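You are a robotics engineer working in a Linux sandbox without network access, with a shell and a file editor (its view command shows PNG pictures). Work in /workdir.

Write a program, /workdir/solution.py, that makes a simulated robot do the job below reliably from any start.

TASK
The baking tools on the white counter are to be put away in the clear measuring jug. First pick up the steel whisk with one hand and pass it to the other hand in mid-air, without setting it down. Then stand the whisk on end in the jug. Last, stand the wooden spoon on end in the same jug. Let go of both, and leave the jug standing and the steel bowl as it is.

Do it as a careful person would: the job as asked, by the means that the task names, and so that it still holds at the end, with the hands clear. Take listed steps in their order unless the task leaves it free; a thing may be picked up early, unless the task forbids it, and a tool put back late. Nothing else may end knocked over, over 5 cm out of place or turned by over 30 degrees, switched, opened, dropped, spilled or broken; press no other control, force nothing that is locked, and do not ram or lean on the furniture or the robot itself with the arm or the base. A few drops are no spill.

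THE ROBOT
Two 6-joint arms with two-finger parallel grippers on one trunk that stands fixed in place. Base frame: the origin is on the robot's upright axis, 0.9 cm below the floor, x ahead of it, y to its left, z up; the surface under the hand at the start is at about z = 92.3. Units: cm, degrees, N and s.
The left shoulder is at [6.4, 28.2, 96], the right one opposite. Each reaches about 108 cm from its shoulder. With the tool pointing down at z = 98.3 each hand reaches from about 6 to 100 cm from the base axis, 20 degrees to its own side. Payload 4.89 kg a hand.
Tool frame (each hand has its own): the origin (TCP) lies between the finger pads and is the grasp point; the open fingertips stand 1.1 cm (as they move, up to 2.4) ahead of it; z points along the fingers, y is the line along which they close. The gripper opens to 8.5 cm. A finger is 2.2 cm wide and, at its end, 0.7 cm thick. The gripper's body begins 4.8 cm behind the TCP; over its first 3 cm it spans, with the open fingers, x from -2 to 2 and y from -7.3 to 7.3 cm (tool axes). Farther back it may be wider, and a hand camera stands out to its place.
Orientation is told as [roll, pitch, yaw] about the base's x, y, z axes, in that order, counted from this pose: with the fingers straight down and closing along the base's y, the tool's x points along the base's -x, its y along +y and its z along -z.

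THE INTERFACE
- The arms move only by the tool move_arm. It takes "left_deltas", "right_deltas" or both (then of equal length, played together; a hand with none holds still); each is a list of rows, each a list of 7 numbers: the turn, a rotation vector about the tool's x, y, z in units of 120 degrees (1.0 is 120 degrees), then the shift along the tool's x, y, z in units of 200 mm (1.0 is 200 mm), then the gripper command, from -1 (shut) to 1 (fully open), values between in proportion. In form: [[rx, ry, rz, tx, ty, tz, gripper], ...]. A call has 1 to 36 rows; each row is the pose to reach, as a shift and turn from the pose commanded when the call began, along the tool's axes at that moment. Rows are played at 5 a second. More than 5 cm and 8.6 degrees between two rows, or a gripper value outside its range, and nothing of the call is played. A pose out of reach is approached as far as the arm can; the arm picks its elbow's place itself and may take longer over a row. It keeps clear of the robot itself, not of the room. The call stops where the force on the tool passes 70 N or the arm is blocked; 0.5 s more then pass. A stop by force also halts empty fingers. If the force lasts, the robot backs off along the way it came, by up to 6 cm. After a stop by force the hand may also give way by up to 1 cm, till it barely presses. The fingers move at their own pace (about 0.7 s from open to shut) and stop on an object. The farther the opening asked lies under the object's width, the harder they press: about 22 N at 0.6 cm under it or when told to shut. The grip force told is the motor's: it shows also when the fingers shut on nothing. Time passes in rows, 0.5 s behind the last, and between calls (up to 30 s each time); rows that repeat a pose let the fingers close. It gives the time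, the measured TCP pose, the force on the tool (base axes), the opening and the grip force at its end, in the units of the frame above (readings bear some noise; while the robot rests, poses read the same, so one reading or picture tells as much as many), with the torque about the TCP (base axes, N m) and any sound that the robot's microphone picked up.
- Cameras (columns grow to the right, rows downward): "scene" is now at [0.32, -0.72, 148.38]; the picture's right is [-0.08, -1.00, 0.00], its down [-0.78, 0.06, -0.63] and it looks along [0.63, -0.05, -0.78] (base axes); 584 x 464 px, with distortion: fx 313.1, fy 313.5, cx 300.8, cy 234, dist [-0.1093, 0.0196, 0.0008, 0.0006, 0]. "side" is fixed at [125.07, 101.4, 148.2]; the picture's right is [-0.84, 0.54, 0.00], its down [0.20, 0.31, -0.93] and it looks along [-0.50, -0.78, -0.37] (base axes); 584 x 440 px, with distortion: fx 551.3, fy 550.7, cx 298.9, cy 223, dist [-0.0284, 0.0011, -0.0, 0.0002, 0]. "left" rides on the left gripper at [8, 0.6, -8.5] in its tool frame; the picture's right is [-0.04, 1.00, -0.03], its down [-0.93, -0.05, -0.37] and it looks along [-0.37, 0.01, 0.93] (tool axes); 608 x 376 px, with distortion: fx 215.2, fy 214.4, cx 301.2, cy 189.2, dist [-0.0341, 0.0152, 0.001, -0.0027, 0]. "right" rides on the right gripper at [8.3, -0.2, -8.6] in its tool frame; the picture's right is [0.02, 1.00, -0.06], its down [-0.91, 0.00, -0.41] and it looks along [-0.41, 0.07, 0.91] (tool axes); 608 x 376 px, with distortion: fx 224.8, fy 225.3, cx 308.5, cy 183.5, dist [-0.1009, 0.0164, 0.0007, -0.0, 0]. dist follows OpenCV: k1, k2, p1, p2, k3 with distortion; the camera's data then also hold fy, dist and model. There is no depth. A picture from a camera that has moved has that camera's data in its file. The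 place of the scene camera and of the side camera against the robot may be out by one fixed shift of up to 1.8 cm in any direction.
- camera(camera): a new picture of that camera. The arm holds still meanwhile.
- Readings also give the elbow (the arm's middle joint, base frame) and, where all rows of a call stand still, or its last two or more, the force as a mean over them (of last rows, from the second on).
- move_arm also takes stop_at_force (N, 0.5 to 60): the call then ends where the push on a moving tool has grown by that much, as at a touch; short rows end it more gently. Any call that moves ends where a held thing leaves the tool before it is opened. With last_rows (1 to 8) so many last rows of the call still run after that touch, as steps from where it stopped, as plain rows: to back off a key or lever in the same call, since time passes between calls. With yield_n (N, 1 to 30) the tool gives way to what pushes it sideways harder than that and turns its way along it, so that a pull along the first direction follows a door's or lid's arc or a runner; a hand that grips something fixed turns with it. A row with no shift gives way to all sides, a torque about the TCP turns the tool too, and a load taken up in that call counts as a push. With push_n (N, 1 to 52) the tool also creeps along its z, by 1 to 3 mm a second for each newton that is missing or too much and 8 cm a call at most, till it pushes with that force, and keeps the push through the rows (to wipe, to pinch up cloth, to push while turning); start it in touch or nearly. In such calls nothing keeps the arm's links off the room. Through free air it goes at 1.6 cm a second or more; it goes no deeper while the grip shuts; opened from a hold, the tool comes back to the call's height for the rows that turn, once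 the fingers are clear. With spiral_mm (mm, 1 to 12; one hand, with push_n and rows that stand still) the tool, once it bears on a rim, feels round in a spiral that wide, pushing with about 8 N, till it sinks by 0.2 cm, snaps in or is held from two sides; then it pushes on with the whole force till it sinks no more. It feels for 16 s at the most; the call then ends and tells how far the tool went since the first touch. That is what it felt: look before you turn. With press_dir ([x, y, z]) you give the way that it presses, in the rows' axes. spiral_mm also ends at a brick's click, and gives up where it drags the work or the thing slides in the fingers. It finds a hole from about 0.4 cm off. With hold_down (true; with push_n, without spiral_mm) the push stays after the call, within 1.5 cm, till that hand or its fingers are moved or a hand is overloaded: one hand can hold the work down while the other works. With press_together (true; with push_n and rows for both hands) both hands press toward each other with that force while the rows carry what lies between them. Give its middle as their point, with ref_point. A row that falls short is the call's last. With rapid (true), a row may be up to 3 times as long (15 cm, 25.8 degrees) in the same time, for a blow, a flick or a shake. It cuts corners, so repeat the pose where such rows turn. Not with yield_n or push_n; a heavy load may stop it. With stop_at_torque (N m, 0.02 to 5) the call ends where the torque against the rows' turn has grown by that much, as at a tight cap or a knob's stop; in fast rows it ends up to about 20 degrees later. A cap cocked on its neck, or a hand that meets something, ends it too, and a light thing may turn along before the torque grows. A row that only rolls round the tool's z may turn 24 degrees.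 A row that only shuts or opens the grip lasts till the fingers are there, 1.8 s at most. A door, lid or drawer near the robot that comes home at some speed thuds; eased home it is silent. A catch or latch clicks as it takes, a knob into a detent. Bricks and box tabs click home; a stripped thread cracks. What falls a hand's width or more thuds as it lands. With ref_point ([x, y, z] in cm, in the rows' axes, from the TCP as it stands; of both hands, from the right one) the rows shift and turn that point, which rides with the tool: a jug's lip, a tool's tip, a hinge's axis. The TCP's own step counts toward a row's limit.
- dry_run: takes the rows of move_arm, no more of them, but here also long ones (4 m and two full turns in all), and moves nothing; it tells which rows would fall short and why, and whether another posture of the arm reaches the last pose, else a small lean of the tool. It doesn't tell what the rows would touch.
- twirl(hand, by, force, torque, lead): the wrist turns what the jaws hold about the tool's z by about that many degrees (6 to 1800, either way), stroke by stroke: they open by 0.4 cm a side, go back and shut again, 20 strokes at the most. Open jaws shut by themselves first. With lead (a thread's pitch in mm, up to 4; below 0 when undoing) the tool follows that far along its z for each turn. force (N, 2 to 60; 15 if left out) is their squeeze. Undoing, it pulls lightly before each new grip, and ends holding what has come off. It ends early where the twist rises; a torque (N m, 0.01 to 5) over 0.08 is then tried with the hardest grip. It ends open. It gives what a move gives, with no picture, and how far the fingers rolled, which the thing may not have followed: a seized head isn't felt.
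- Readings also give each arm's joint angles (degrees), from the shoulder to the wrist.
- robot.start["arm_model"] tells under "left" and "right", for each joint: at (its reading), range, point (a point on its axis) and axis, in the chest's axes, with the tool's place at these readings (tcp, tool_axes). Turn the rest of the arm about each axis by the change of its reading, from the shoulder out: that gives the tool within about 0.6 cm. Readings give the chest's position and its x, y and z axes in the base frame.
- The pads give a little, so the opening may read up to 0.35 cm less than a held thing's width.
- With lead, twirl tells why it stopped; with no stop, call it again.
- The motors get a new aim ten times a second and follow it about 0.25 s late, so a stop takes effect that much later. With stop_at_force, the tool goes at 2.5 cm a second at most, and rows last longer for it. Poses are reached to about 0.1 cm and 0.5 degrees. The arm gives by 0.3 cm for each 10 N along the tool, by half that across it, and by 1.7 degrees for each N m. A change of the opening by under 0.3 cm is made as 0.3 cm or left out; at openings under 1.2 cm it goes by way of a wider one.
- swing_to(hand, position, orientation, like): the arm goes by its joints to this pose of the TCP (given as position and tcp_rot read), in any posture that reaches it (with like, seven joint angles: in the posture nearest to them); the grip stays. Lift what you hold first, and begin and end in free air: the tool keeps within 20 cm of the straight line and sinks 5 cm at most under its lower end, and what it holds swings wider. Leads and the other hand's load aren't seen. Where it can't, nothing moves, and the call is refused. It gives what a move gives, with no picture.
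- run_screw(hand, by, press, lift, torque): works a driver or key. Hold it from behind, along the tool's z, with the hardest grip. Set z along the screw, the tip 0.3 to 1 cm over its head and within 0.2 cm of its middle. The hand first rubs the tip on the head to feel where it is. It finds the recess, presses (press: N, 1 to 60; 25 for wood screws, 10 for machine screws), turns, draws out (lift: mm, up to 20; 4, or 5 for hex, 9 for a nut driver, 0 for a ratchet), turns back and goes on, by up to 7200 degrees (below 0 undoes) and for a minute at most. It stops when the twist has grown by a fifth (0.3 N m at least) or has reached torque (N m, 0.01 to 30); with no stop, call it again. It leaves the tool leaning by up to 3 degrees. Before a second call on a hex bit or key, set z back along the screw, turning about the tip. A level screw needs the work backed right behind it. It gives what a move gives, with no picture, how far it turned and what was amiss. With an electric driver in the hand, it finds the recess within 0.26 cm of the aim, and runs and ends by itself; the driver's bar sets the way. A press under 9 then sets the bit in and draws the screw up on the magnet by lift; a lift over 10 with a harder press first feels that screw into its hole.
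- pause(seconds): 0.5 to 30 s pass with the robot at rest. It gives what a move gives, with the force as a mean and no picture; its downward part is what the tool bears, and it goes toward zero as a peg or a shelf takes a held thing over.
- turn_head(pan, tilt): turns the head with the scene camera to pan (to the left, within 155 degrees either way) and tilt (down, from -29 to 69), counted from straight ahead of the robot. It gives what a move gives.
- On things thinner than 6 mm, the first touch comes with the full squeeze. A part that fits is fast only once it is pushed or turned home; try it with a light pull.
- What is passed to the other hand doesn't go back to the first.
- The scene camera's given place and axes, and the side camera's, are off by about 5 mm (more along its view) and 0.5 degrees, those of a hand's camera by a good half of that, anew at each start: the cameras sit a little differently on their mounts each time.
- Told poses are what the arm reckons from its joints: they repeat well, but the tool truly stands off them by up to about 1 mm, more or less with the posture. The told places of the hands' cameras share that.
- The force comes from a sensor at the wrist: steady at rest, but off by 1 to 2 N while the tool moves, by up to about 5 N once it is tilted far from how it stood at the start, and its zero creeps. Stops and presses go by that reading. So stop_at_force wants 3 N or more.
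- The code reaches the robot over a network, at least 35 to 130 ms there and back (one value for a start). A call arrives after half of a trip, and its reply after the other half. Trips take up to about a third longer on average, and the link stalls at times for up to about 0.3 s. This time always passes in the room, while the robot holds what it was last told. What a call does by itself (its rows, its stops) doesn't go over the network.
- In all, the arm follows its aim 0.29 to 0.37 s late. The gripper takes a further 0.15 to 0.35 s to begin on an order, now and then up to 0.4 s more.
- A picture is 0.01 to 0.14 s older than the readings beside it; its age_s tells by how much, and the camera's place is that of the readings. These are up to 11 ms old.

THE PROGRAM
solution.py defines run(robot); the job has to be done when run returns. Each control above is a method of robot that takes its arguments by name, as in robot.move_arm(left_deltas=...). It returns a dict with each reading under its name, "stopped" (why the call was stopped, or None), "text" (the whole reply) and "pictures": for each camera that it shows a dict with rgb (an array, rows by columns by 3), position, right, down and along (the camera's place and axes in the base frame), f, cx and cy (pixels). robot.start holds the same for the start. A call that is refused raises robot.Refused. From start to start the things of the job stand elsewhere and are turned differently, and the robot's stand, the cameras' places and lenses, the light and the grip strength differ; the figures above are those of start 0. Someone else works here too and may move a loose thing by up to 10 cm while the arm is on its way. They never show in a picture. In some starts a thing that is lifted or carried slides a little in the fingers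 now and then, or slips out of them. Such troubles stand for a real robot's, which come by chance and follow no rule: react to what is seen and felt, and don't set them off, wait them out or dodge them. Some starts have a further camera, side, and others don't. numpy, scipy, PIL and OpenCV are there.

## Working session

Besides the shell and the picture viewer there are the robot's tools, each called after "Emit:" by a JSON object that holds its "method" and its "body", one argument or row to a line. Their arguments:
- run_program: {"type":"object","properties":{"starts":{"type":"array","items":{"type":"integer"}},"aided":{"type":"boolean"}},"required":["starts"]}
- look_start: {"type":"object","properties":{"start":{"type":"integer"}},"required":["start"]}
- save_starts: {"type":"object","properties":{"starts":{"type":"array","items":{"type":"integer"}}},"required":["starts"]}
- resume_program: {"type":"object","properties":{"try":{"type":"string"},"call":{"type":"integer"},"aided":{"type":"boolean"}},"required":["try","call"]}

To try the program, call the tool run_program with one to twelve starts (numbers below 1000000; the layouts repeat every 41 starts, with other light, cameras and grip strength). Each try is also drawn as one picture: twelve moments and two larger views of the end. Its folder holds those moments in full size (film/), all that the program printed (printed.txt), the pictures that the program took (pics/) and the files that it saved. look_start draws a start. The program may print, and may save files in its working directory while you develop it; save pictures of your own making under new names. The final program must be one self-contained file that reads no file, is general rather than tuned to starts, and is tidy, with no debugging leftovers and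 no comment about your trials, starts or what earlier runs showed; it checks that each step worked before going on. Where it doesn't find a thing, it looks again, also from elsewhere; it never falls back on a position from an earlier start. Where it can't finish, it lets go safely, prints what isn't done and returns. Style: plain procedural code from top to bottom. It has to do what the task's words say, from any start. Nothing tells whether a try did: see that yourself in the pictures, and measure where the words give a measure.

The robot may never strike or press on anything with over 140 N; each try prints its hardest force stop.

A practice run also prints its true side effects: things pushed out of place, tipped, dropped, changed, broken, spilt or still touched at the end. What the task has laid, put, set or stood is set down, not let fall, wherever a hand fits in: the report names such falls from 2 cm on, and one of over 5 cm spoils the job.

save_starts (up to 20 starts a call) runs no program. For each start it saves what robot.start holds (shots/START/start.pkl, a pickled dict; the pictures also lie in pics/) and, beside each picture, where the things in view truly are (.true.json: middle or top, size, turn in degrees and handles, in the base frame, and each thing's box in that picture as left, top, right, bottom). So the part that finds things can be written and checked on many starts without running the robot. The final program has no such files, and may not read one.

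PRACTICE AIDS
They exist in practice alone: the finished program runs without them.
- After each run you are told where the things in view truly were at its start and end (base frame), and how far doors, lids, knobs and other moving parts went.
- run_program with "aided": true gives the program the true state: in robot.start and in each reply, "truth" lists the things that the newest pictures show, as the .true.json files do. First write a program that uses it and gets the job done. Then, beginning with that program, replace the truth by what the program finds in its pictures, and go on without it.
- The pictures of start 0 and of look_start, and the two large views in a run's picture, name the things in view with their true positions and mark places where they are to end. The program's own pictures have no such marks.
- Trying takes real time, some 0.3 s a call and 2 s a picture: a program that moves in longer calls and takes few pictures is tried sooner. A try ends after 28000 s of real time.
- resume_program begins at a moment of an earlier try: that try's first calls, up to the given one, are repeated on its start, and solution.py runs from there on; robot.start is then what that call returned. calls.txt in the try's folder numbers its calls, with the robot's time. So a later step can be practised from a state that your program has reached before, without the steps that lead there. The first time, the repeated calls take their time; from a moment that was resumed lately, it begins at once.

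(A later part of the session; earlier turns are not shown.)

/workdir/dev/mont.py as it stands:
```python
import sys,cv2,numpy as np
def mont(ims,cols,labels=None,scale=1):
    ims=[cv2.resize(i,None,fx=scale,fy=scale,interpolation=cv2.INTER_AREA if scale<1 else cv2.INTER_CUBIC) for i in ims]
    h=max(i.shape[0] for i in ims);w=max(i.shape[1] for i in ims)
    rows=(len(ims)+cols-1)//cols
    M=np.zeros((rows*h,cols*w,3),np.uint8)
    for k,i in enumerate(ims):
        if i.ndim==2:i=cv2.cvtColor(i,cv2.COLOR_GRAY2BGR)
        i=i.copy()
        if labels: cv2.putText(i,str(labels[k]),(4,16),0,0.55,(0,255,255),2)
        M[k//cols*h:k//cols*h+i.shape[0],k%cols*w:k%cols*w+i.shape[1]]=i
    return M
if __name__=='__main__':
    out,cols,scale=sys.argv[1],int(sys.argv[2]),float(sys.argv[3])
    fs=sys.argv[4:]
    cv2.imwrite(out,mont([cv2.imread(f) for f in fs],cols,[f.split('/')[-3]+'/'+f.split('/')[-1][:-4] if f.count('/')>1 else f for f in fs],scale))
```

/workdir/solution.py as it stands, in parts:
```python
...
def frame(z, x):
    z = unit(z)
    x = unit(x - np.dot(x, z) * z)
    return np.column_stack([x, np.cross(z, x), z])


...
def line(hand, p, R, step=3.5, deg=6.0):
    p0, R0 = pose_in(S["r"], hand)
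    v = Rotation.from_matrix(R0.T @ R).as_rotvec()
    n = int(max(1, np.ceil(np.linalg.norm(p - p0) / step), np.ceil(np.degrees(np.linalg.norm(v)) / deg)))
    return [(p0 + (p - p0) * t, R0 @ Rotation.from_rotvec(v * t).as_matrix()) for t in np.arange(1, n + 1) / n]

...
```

View /tmp/a.png

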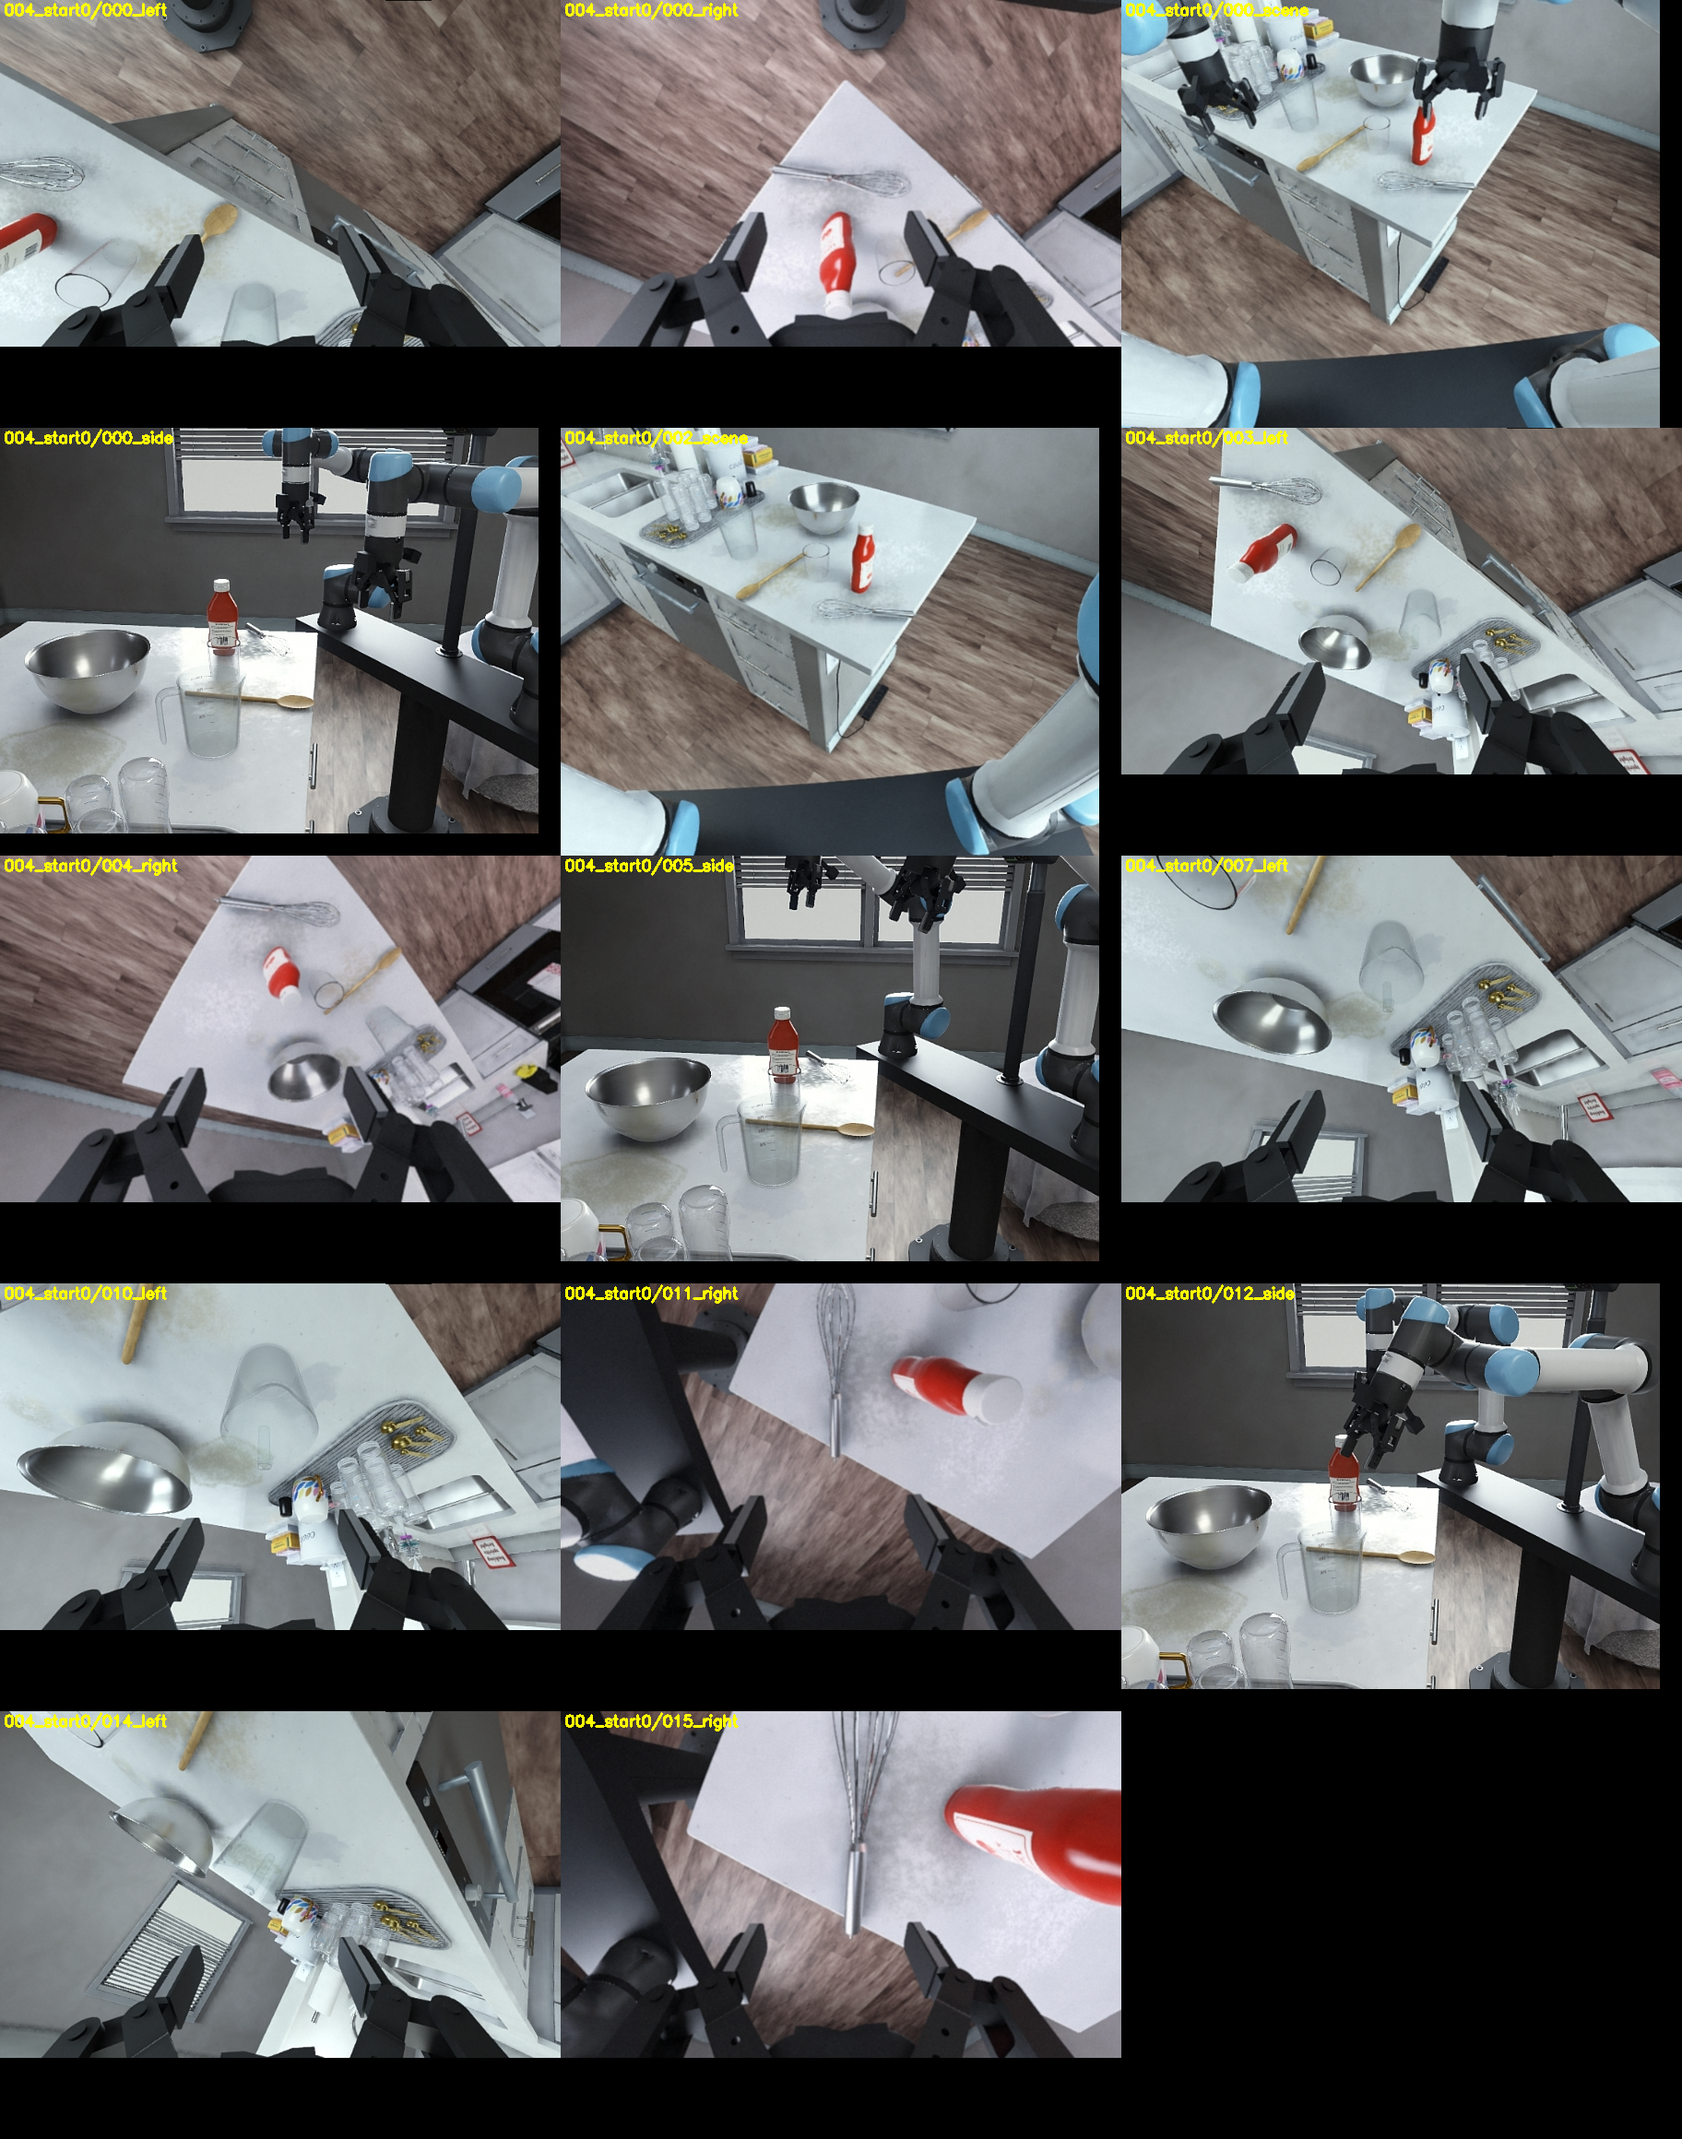

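```bash
cd /workdir; cat > dev/util.py <<'E'
import sys,json,pickle,glob,os
sys.path.insert(0,'/workdir/dev')
import numpy as np, cv2
from mont import mont
np.set_printoptions(precision=2,suppress=True,linewidth=170)
def loadpic(f):
    c=json.load(open(f[:-4]+'.json'))
    for k in ('position','right','down','along','dist'): c[k]=np.array(c[k],float)
    c['rgb']=np.ascontiguousarray(cv2.imread(f)[:,:,::-1]); return c
def proj(c,P):
    d=np.asarray(P,float)-c['position']
    z=d@c['along'];x=d@c['right']/z;y=d@c['down']/z
    k1,k2,p1,p2,k3=c['dist'];r=x*x+y*y;g=1+r*(k1+r*(k2+r*k3))
    return np.stack([c['cx']+c['f']*(x*g+2*p1*x*y+p2*(r+2*x*x)),c['cy']+c['fy']*(y*g+p1*(r+2*y*y)+2*p2*x*y)],-1)
def ortho(c,o,a,b,ra,rb,res):
    u,v=np.meshgrid(np.arange(*ra,res),np.arange(*rb,res))
    q=proj(c,o+u[...,None]*a+v[...,None]*b).astype(np.float32)
    return cv2.remap(c['rgb'],q[...,0],q[...,1],cv2.INTER_CUBIC)[:,:,::-1].copy()
def truth(s):
    T={}
    for f in glob.glob(f'/workdir/shots/{s}/pics/*.true.json'):
        for t in json.load(open(f))['things']: T[t['name']]=t
    return T
def hd(a): return np.array([np.cos(np.radians(a)),np.sin(np.radians(a)),0])
E
cat > /tmp/t.py <<'E'
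import sys;sys.path.insert(0,'/workdir/dev')
from util import *
T=truth(0);D='runs/004_start0/pics/'
ims=[]
def grid(im):
    for k in range(0,im.shape[1],40): cv2.line(im,(k,0),(k,8 if (k//40-17)%5 else 20),(0,0,255),1)
    for k in range(0,im.shape[0],40): cv2.line(im,(0,k),(10,k),(0,0,255),1)
    return im
W=np.array(T['whisk']['centre']);d=hd(83);n=hd(173)
W[2]=94.3;d2=d+[0,0,0.075]
for f in ['011_right','015_right','003_left']:
    ims.append(grid(ortho(loadpic(D+f+'.png'),W,d2,n,(-17,17),(-4,4),0.025)))
P=np.array(T['wooden spoon']['centre'])
for f in ['003_left']:
    ims.append(grid(ortho(loadpic(D+f+'.png'),P,hd(137),hd(227),(-17,17),(-4,4),0.025)))
cv2.imwrite('/tmp/a.png',mont(ims,1))
J=np.array(T['jug']['top']);J[2]=92.3
ims=[]
for f in ['010_left','014_left','007_left','005_side','002_scene','003_left']:
    c=loadpic(D+f+'.png');o=J+[0,0,7];v=o-c['position'];v/=np.linalg.norm(v);a=np.cross(v,[0,0,1]);a/=np.linalg.norm(a);b=np.cross(v,a)
    im=ortho(c,o,a,b,(-14,14),(-14,14),0.05)
    m=np.median(im,axis=(0,1));im=np.clip((im-m)*2.5+150,0,255).astype(np.uint8)
    for r,z in ((4.6,0),(6,14.5)):
        for t in range(0,360,15):
            p=J+r*hd(t)+[0,0,z]-c['position'];p=p/(p@v)*((o-c['position'])@v)
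            cv2.circle(im,(int((p@a+14)*20),int((p@b+14)*20)),1,(0,0,255),-1)
    ims.append(im)
cv2.imwrite('/tmp/b.png',mont(ims,3))
E
python3 /tmp/t.py
```

```text
(no output)
```

View /tmp/a.png

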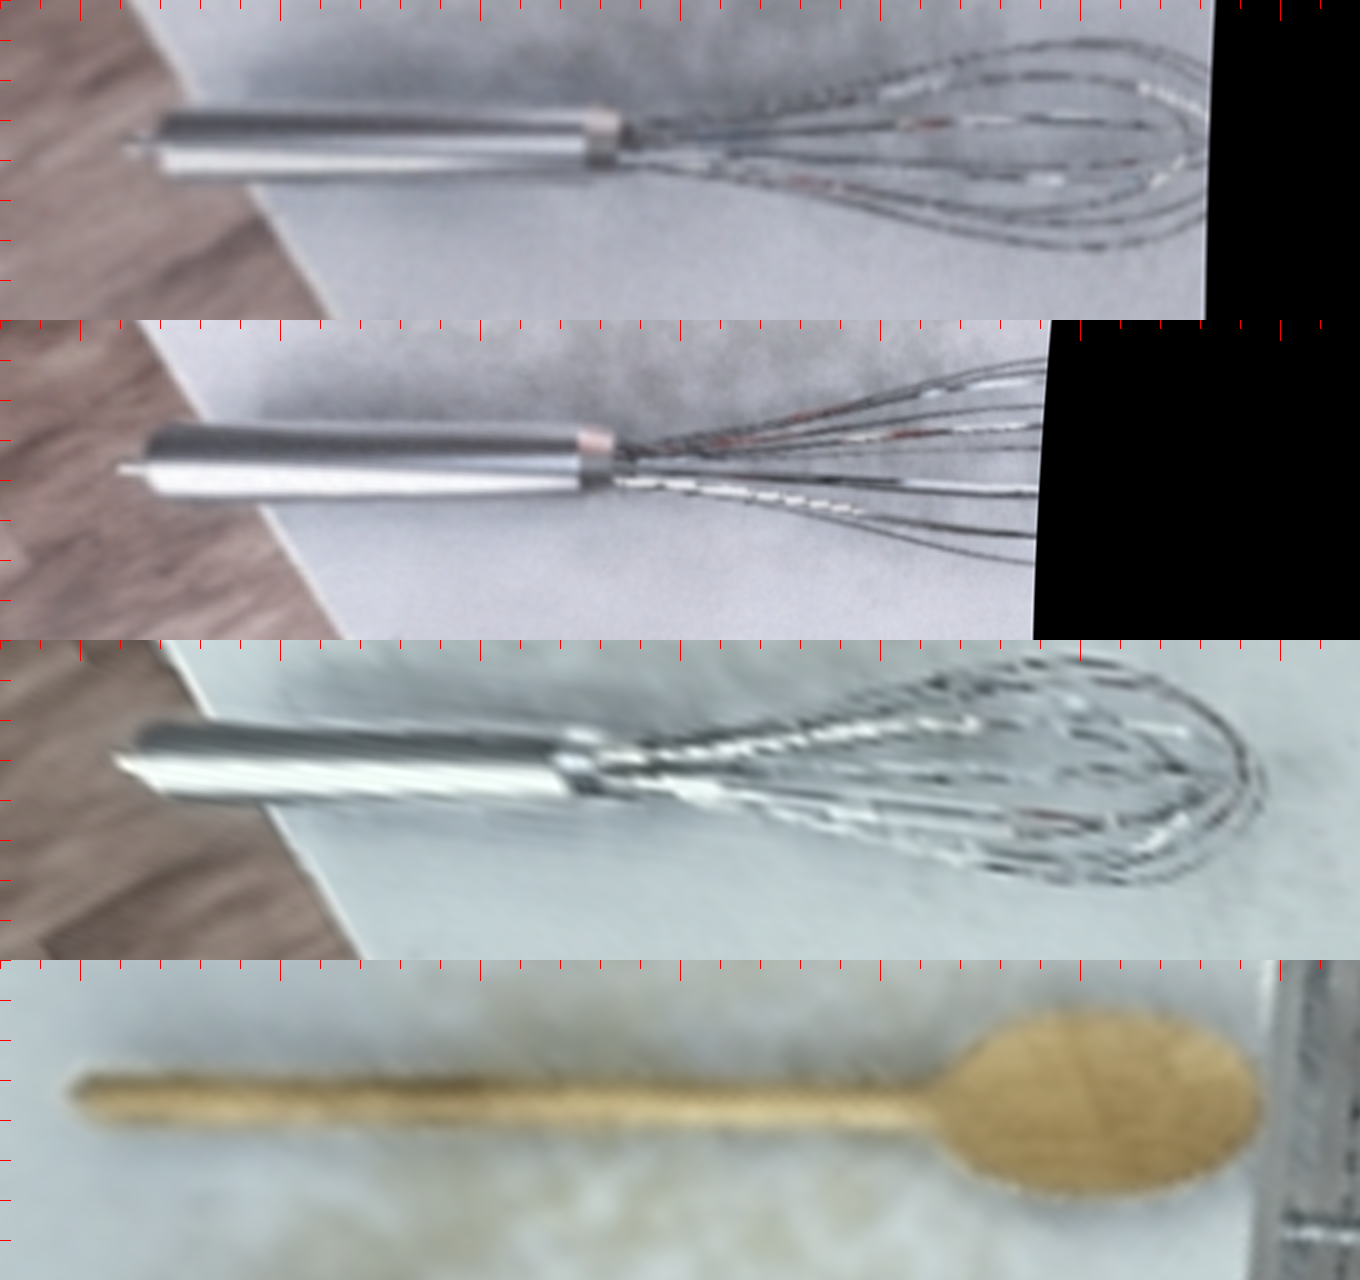

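View /tmp/b.png

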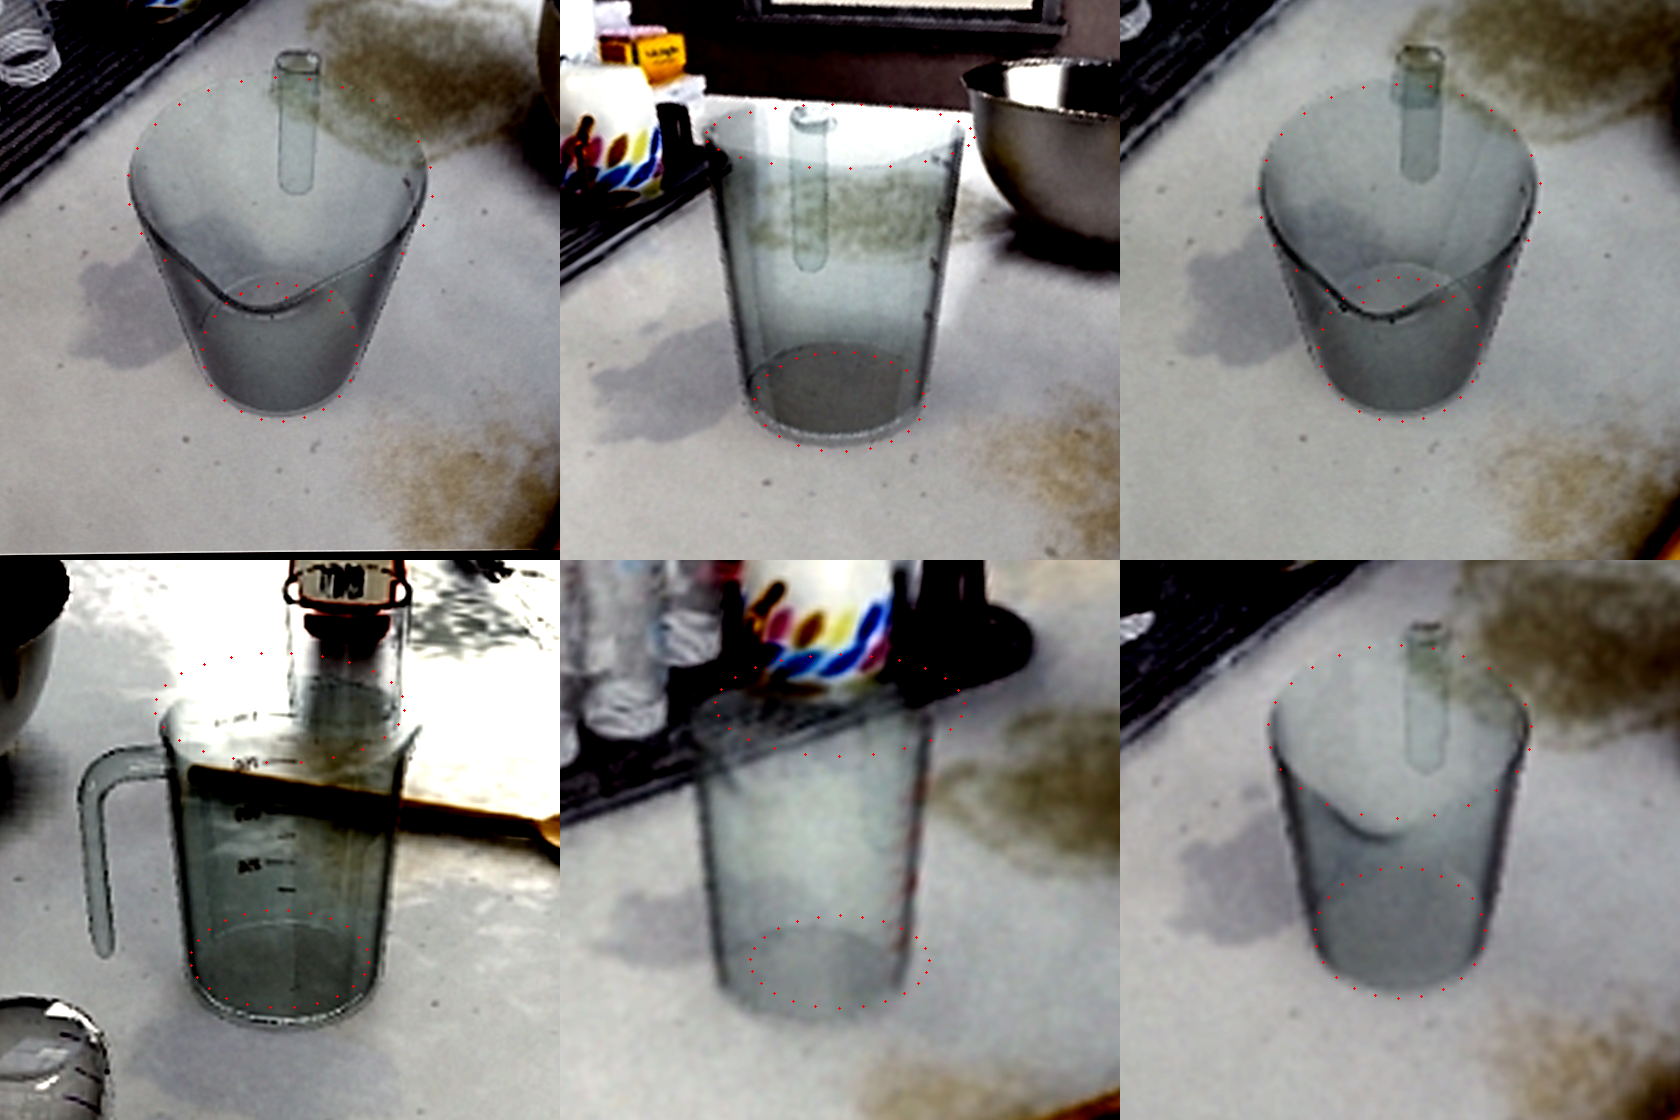

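```bash
cd /workdir; mkdir -p src data; cat > src/a_kin.py <<'E'
"""Puts the whisk (passed from hand to hand) and then the wooden spoon into the measuring jug.

Lengths are in cm and angles in degrees. A pose is a 4 x 4 matrix in the base frame. A utensil's
own frame has its origin at its middle and x toward its head; z is up while it lies flat.
"""
from types import SimpleNamespace

import cv2
import numpy as np
from scipy import ndimage
from scipy.spatial.transform import Rotation

X, Y, UP = np.eye(3)
SIDE = {"left": 1.0, "right": -1.0}
OTHER = {"left": "right", "right": "left"}
OPEN = 8.5

# The left arm; the right one is its mirror image.
ARM_FOOT = np.array([6.0, 42.0, 96.0])
UPPER_ARM, FOREARM, WRIST_LINK, HAND_LENGTH, WRIST_OFFSET = 42.5, 39.2, 10.0, 24.2, 13.4
JOINT_LOW = np.array([-100.0, -50.0, 9.0, -60.0, 18.0, -172.0])
JOINT_HIGH = np.array([100.0, 100.0, 150.0, 240.0, 158.0, 172.0])


# ---------------------------------------------------------------- geometry

def unit(v):
    v = np.asarray(v, float)
    return v / np.maximum(np.linalg.norm(v, axis=-1, keepdims=True), 1e-9)


def dot(a, b):
    return np.sum(a * b, axis=-1)


def col(a):
    return np.asarray(a, float)[..., None]


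def heading(degrees):
    a = np.radians(degrees)
    return np.stack([np.cos(a), np.sin(a), np.zeros_like(a)], -1)


def bearing(v):
    return np.degrees(np.arctan2(v[..., 1], v[..., 0]))


def pose_from(origin, z, x):
    """Poses with this z axis, and with their x axis as near to x as that allows."""
    origin, z, x = np.broadcast_arrays(np.asarray(origin, float), unit(z), np.asarray(x, float))
    x = unit(x - col(dot(x, z)) * z)
    T = np.zeros(origin.shape[:-1] + (4, 4))
    T[..., :3, :] = np.stack([x, np.cross(z, x), z, origin], -1)
    T[..., 3, 3] = 1
    return T


def shift(v):
    return pose_from(v, UP, X)


def turn(axis, degrees):
    v = unit(axis) * col(np.radians(degrees))
    R = Rotation.from_rotvec(v.reshape(-1, 3)).as_matrix().reshape(v.shape + (3,))
    return pose_from(np.zeros(3), R[..., 2], R[..., 0])


def place(T):
    return T[..., :3, 3]


def axis(T, i):
    return T[..., :3, i]


def carry(T, points):
    return points @ np.swapaxes(T[..., :3, :3], -1, -2) + place(T)[..., None, :]


def grid(*ranges):
    return [g.ravel() for g in np.meshgrid(*ranges, indexing="ij")]


def foot(hand):
    return ARM_FOOT * [1, SIDE[hand], 1]


def joints_for(hand, T):
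    """Joint angles (elbow up) for tool poses; NaN where a pose is out of reach."""
    mirror = np.array([1, SIDE[hand], 1])
    x, z = axis(T, 0) * mirror, axis(T, 2) * mirror
    wrist = place(T) * mirror - HAND_LENGTH * z - ARM_FOOT
    with np.errstate(invalid="ignore"):
        swing = bearing(wrist) + np.degrees(np.arcsin(WRIST_OFFSET / np.hypot(wrist[..., 0], wrist[..., 1])))
        out, across = heading(swing), heading(swing + 90)
        pitch = np.arctan2(-dot(z, out), -z[..., 2])
        link = col(np.cos(pitch)) * out - col(np.sin(pitch)) * UP
        end = wrist - WRIST_LINK * link
        a, b = dot(end, out), end[..., 2]
        bend = np.arccos((a * a + b * b - UPPER_ARM ** 2 - FOREARM ** 2) / (2 * UPPER_ARM * FOREARM))
        lean = np.arctan2(a, b) - np.arctan2(FOREARM * np.sin(bend), UPPER_ARM + FOREARM * np.cos(bend))
        roll = np.arctan2(dot(x, np.cross(z, link)), -dot(x, link))
        q = np.degrees(np.stack([-np.radians(swing), lean, bend, lean + bend - pitch,
                                 np.arccos(-dot(z, across)), roll], -1))
    return np.where(((q > JOINT_LOW) & (q < JOINT_HIGH)).all(-1, keepdims=True), q, np.nan)


def arm_at(hand, q):
    """Tool poses for joint angles, and the corners of the arm from the shoulder to the wrist."""
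    out, across = heading(-q[..., 0]), heading(90 - q[..., 0])
    lean, bend, nod, tilt, roll = (col(np.radians(q[..., i])) for i in range(1, 6))
    pitch = lean + bend - nod
    link = np.cos(pitch) * out - np.sin(pitch) * UP
    z = -np.cos(tilt) * across - np.sin(tilt) * (np.sin(pitch) * out + np.cos(pitch) * UP)
    x = np.sin(roll) * np.cross(z, link) - np.cos(roll) * link
    elbow = ARM_FOOT + UPPER_ARM * (np.sin(lean) * out + np.cos(lean) * UP)
    end = elbow + FOREARM * (np.sin(lean + bend) * out + np.cos(lean + bend) * UP)
    inward = -WRIST_OFFSET * across
    wrist = end + inward + WRIST_LINK * link
    corners = np.stack([ARM_FOOT + inward, elbow + inward, elbow, end, end + inward, wrist], -2)
    mirror = np.array([1, SIDE[hand], 1])
    return pose_from((wrist + HAND_LENGTH * z) * mirror, z * mirror, x * mirror), corners * mirror
E
cat src/a_kin.py > solution.py; cat >> solution.py <<'E'
import pickle
S = {}
def tool_pose(r, hand):
    R = Rotation.from_euler("xyz", r[hand + "_tcp_rot"], degrees=True).as_matrix()
    return pose_from(r[hand + "_position"], -R[:, 2], -R[:, 0])

def go(robot, goals):
    q0 = {h: np.delete(S["r"][h + "_joint angles"], 2) for h in goals}
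    n = 2
    while True:
        t = np.linspace(0, 1, n + 1)
        paths = {h: arm_at(h, q0[h] + col(t) * (joints_for(h, T) - q0[h]))[0] for h, T in goals.items()}
        if all(np.linalg.norm(np.diff(place(P), axis=0), axis=1).max() < 4 and np.degrees(Rotation.from_matrix((np.linalg.inv(P[:-1]) @ P[1:])[:, :3, :3]).magnitude()).max() < 7 for P in paths.values()):
            break
        n += 1
    args = {}
    for h, P in paths.items():
        D = np.linalg.inv(tool_pose(S["r"], h)) @ np.concatenate([P[1:], P[-1:]])
        args[h + "_deltas"] = np.column_stack([np.degrees(Rotation.from_matrix(D[:, :3, :3]).as_rotvec()) / 120, place(D) / 20, np.ones(len(D))]).tolist()
    S["r"] = robot.move_arm(**args)
    if S["r"]["stopped"]: print(S["r"]["stopped"])

def run(robot):
    S["r"] = r = robot.start
    LOG = [("start", None, r, r)]
    ahead = bearing(np.add(r["left_position"], r["right_position"])) * 0.5 + r["head pan, tilt"][0] * 0.5
    sight = {}
    for h in SIDE:
        c = r["pictures"][h]; T = tool_pose(r, h); R = T[:3, :3]
        a = R.T @ c["along"]
        top = np.arctan2(-a[0], a[2]) - np.arctan2(c["cy"], c["f"])
        mid = (top + np.radians(34)) / 2
        sight[h] = pose_from(R.T @ (c["position"] - place(T)), [-np.sin(mid), 0, np.cos(mid)], X)
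    W = turn(UP, ahead)
    for i, (x, tx) in enumerate(zip([40, 46, 52, 59, 65, 70], [54, 62, 71, 81, 90, 97])):
        goals = {}
        for h in SIDE:
            eye, target = carry(W, np.array([[x, SIDE[h] * 19 + 5 * (-1) ** i, 139], [tx, SIDE[h] * 12 - 3, 92]]))
            for k in range(60):
                T = pose_from(eye, target - eye, -axis(W, 0)) @ np.linalg.inv(sight[h])
                q = joints_for(h, T)
                if q[2] > 25: break
                eye = eye + unit((foot(h) - eye) * [1, 1, 0])
            if k: print(i, h, "pulled", k)
            goals[h] = T
        go(robot, goals)
        for c in ["left", "right"] + (["scene"] if i == 5 else []):
            LOG.append(("survey%d" % i, c, robot.camera(camera=c), S["r"]))
    pickle.dump(LOG, open("log.pkl", "wb"))
E
```

```text
(no output)
```

Emit:
{"method": "run_program", "body": {
  "starts": [57,62],
  "aided": true
}}

```text
start 57: the program ran to its end; ended at 12 s after 19 calls; force stops 0; side effects: none; picture: runs/005_start57/film.png
truly, at the start (base frame, cm): whisk middle [91.5, -23.7, 93.1], turned 40.0 degrees; jug top [79.9, 26.2, 90.9], turned 90.0 degrees; wooden spoon middle [96.4, 4.2, 91.2], turned -127.0 degrees; pasta box middle [70.8, 9.3, 100.0], turned 86.0 degrees; can of soup middle [72.7, -7.4, 96.0], turned -131.0 degrees; measuring jug middle [79.9, 27.6, 97.7], turned 90.0 degrees
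truly, at the end (base frame, cm): whisk middle [91.5, -23.7, 93.1], turned 40.0 degrees; jug top [79.9, 26.2, 90.9], turned 90.0 degrees; wooden spoon middle [96.4, 4.2, 91.2], turned -127.0 degrees; pasta box middle [70.8, 9.3, 100.0], turned 86.0 degrees; measuring jug middle [79.9, 27.6, 97.7], turned 90.0 degrees; can of soup middle [72.7, -7.4, 96.0], turned -131.0 degrees
5 left pulled 5

start 62: the program ran to its end; ended at 13 s after 19 calls; force stops 0; side effects: none; picture: runs/005_start62/film.png
truly, at the start (base frame, cm): whisk middle [47.6, 34.9, 94.6], turned -19.0 degrees; jug top [51.7, 86.9, 92.4], turned -131.0 degrees; wooden spoon middle [43.5, 57.3, 92.8], turned 154.0 degrees; mild mustard bottle middle [73.1, 53.0, 101.2], turned -91.0 degrees
truly, at the end (base frame, cm): whisk middle [47.6, 34.9, 94.6], turned -19.0 degrees; jug top [51.7, 86.9, 92.4], turned -131.0 degrees; wooden spoon middle [43.5, 57.3, 92.8], turned 154.0 degrees; mild mustard bottle middle [73.1, 53.0, 101.2], turned -91.0 degrees
0 right pulled 3
1 right pulled 4
2 right pulled 10
3 right pulled 12
4 right pulled 19
5 right pulled 20
```

```bash
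cd /workdir; ls runs/005_start57 runs/005_start57/pics | grep -v json; python3 dev/mont.py /tmp/a.png 4 0.7 $(ls runs/005_start57/pics/*.png | grep -v 000_)
```

```text
runs/005_start57:
calls.txt
film
film.png
log.pkl
pics
printed.txt
solution.py

runs/005_start57/pics:
000_left.png
000_right.png
000_scene.png
000_side.png
002_left.png
003_right.png
005_left.png
006_right.png
009_left.png
010_right.png
012_left.png
013_right.png
015_left.png
016_right.png
019_left.png
020_right.png
021_scene.png
```

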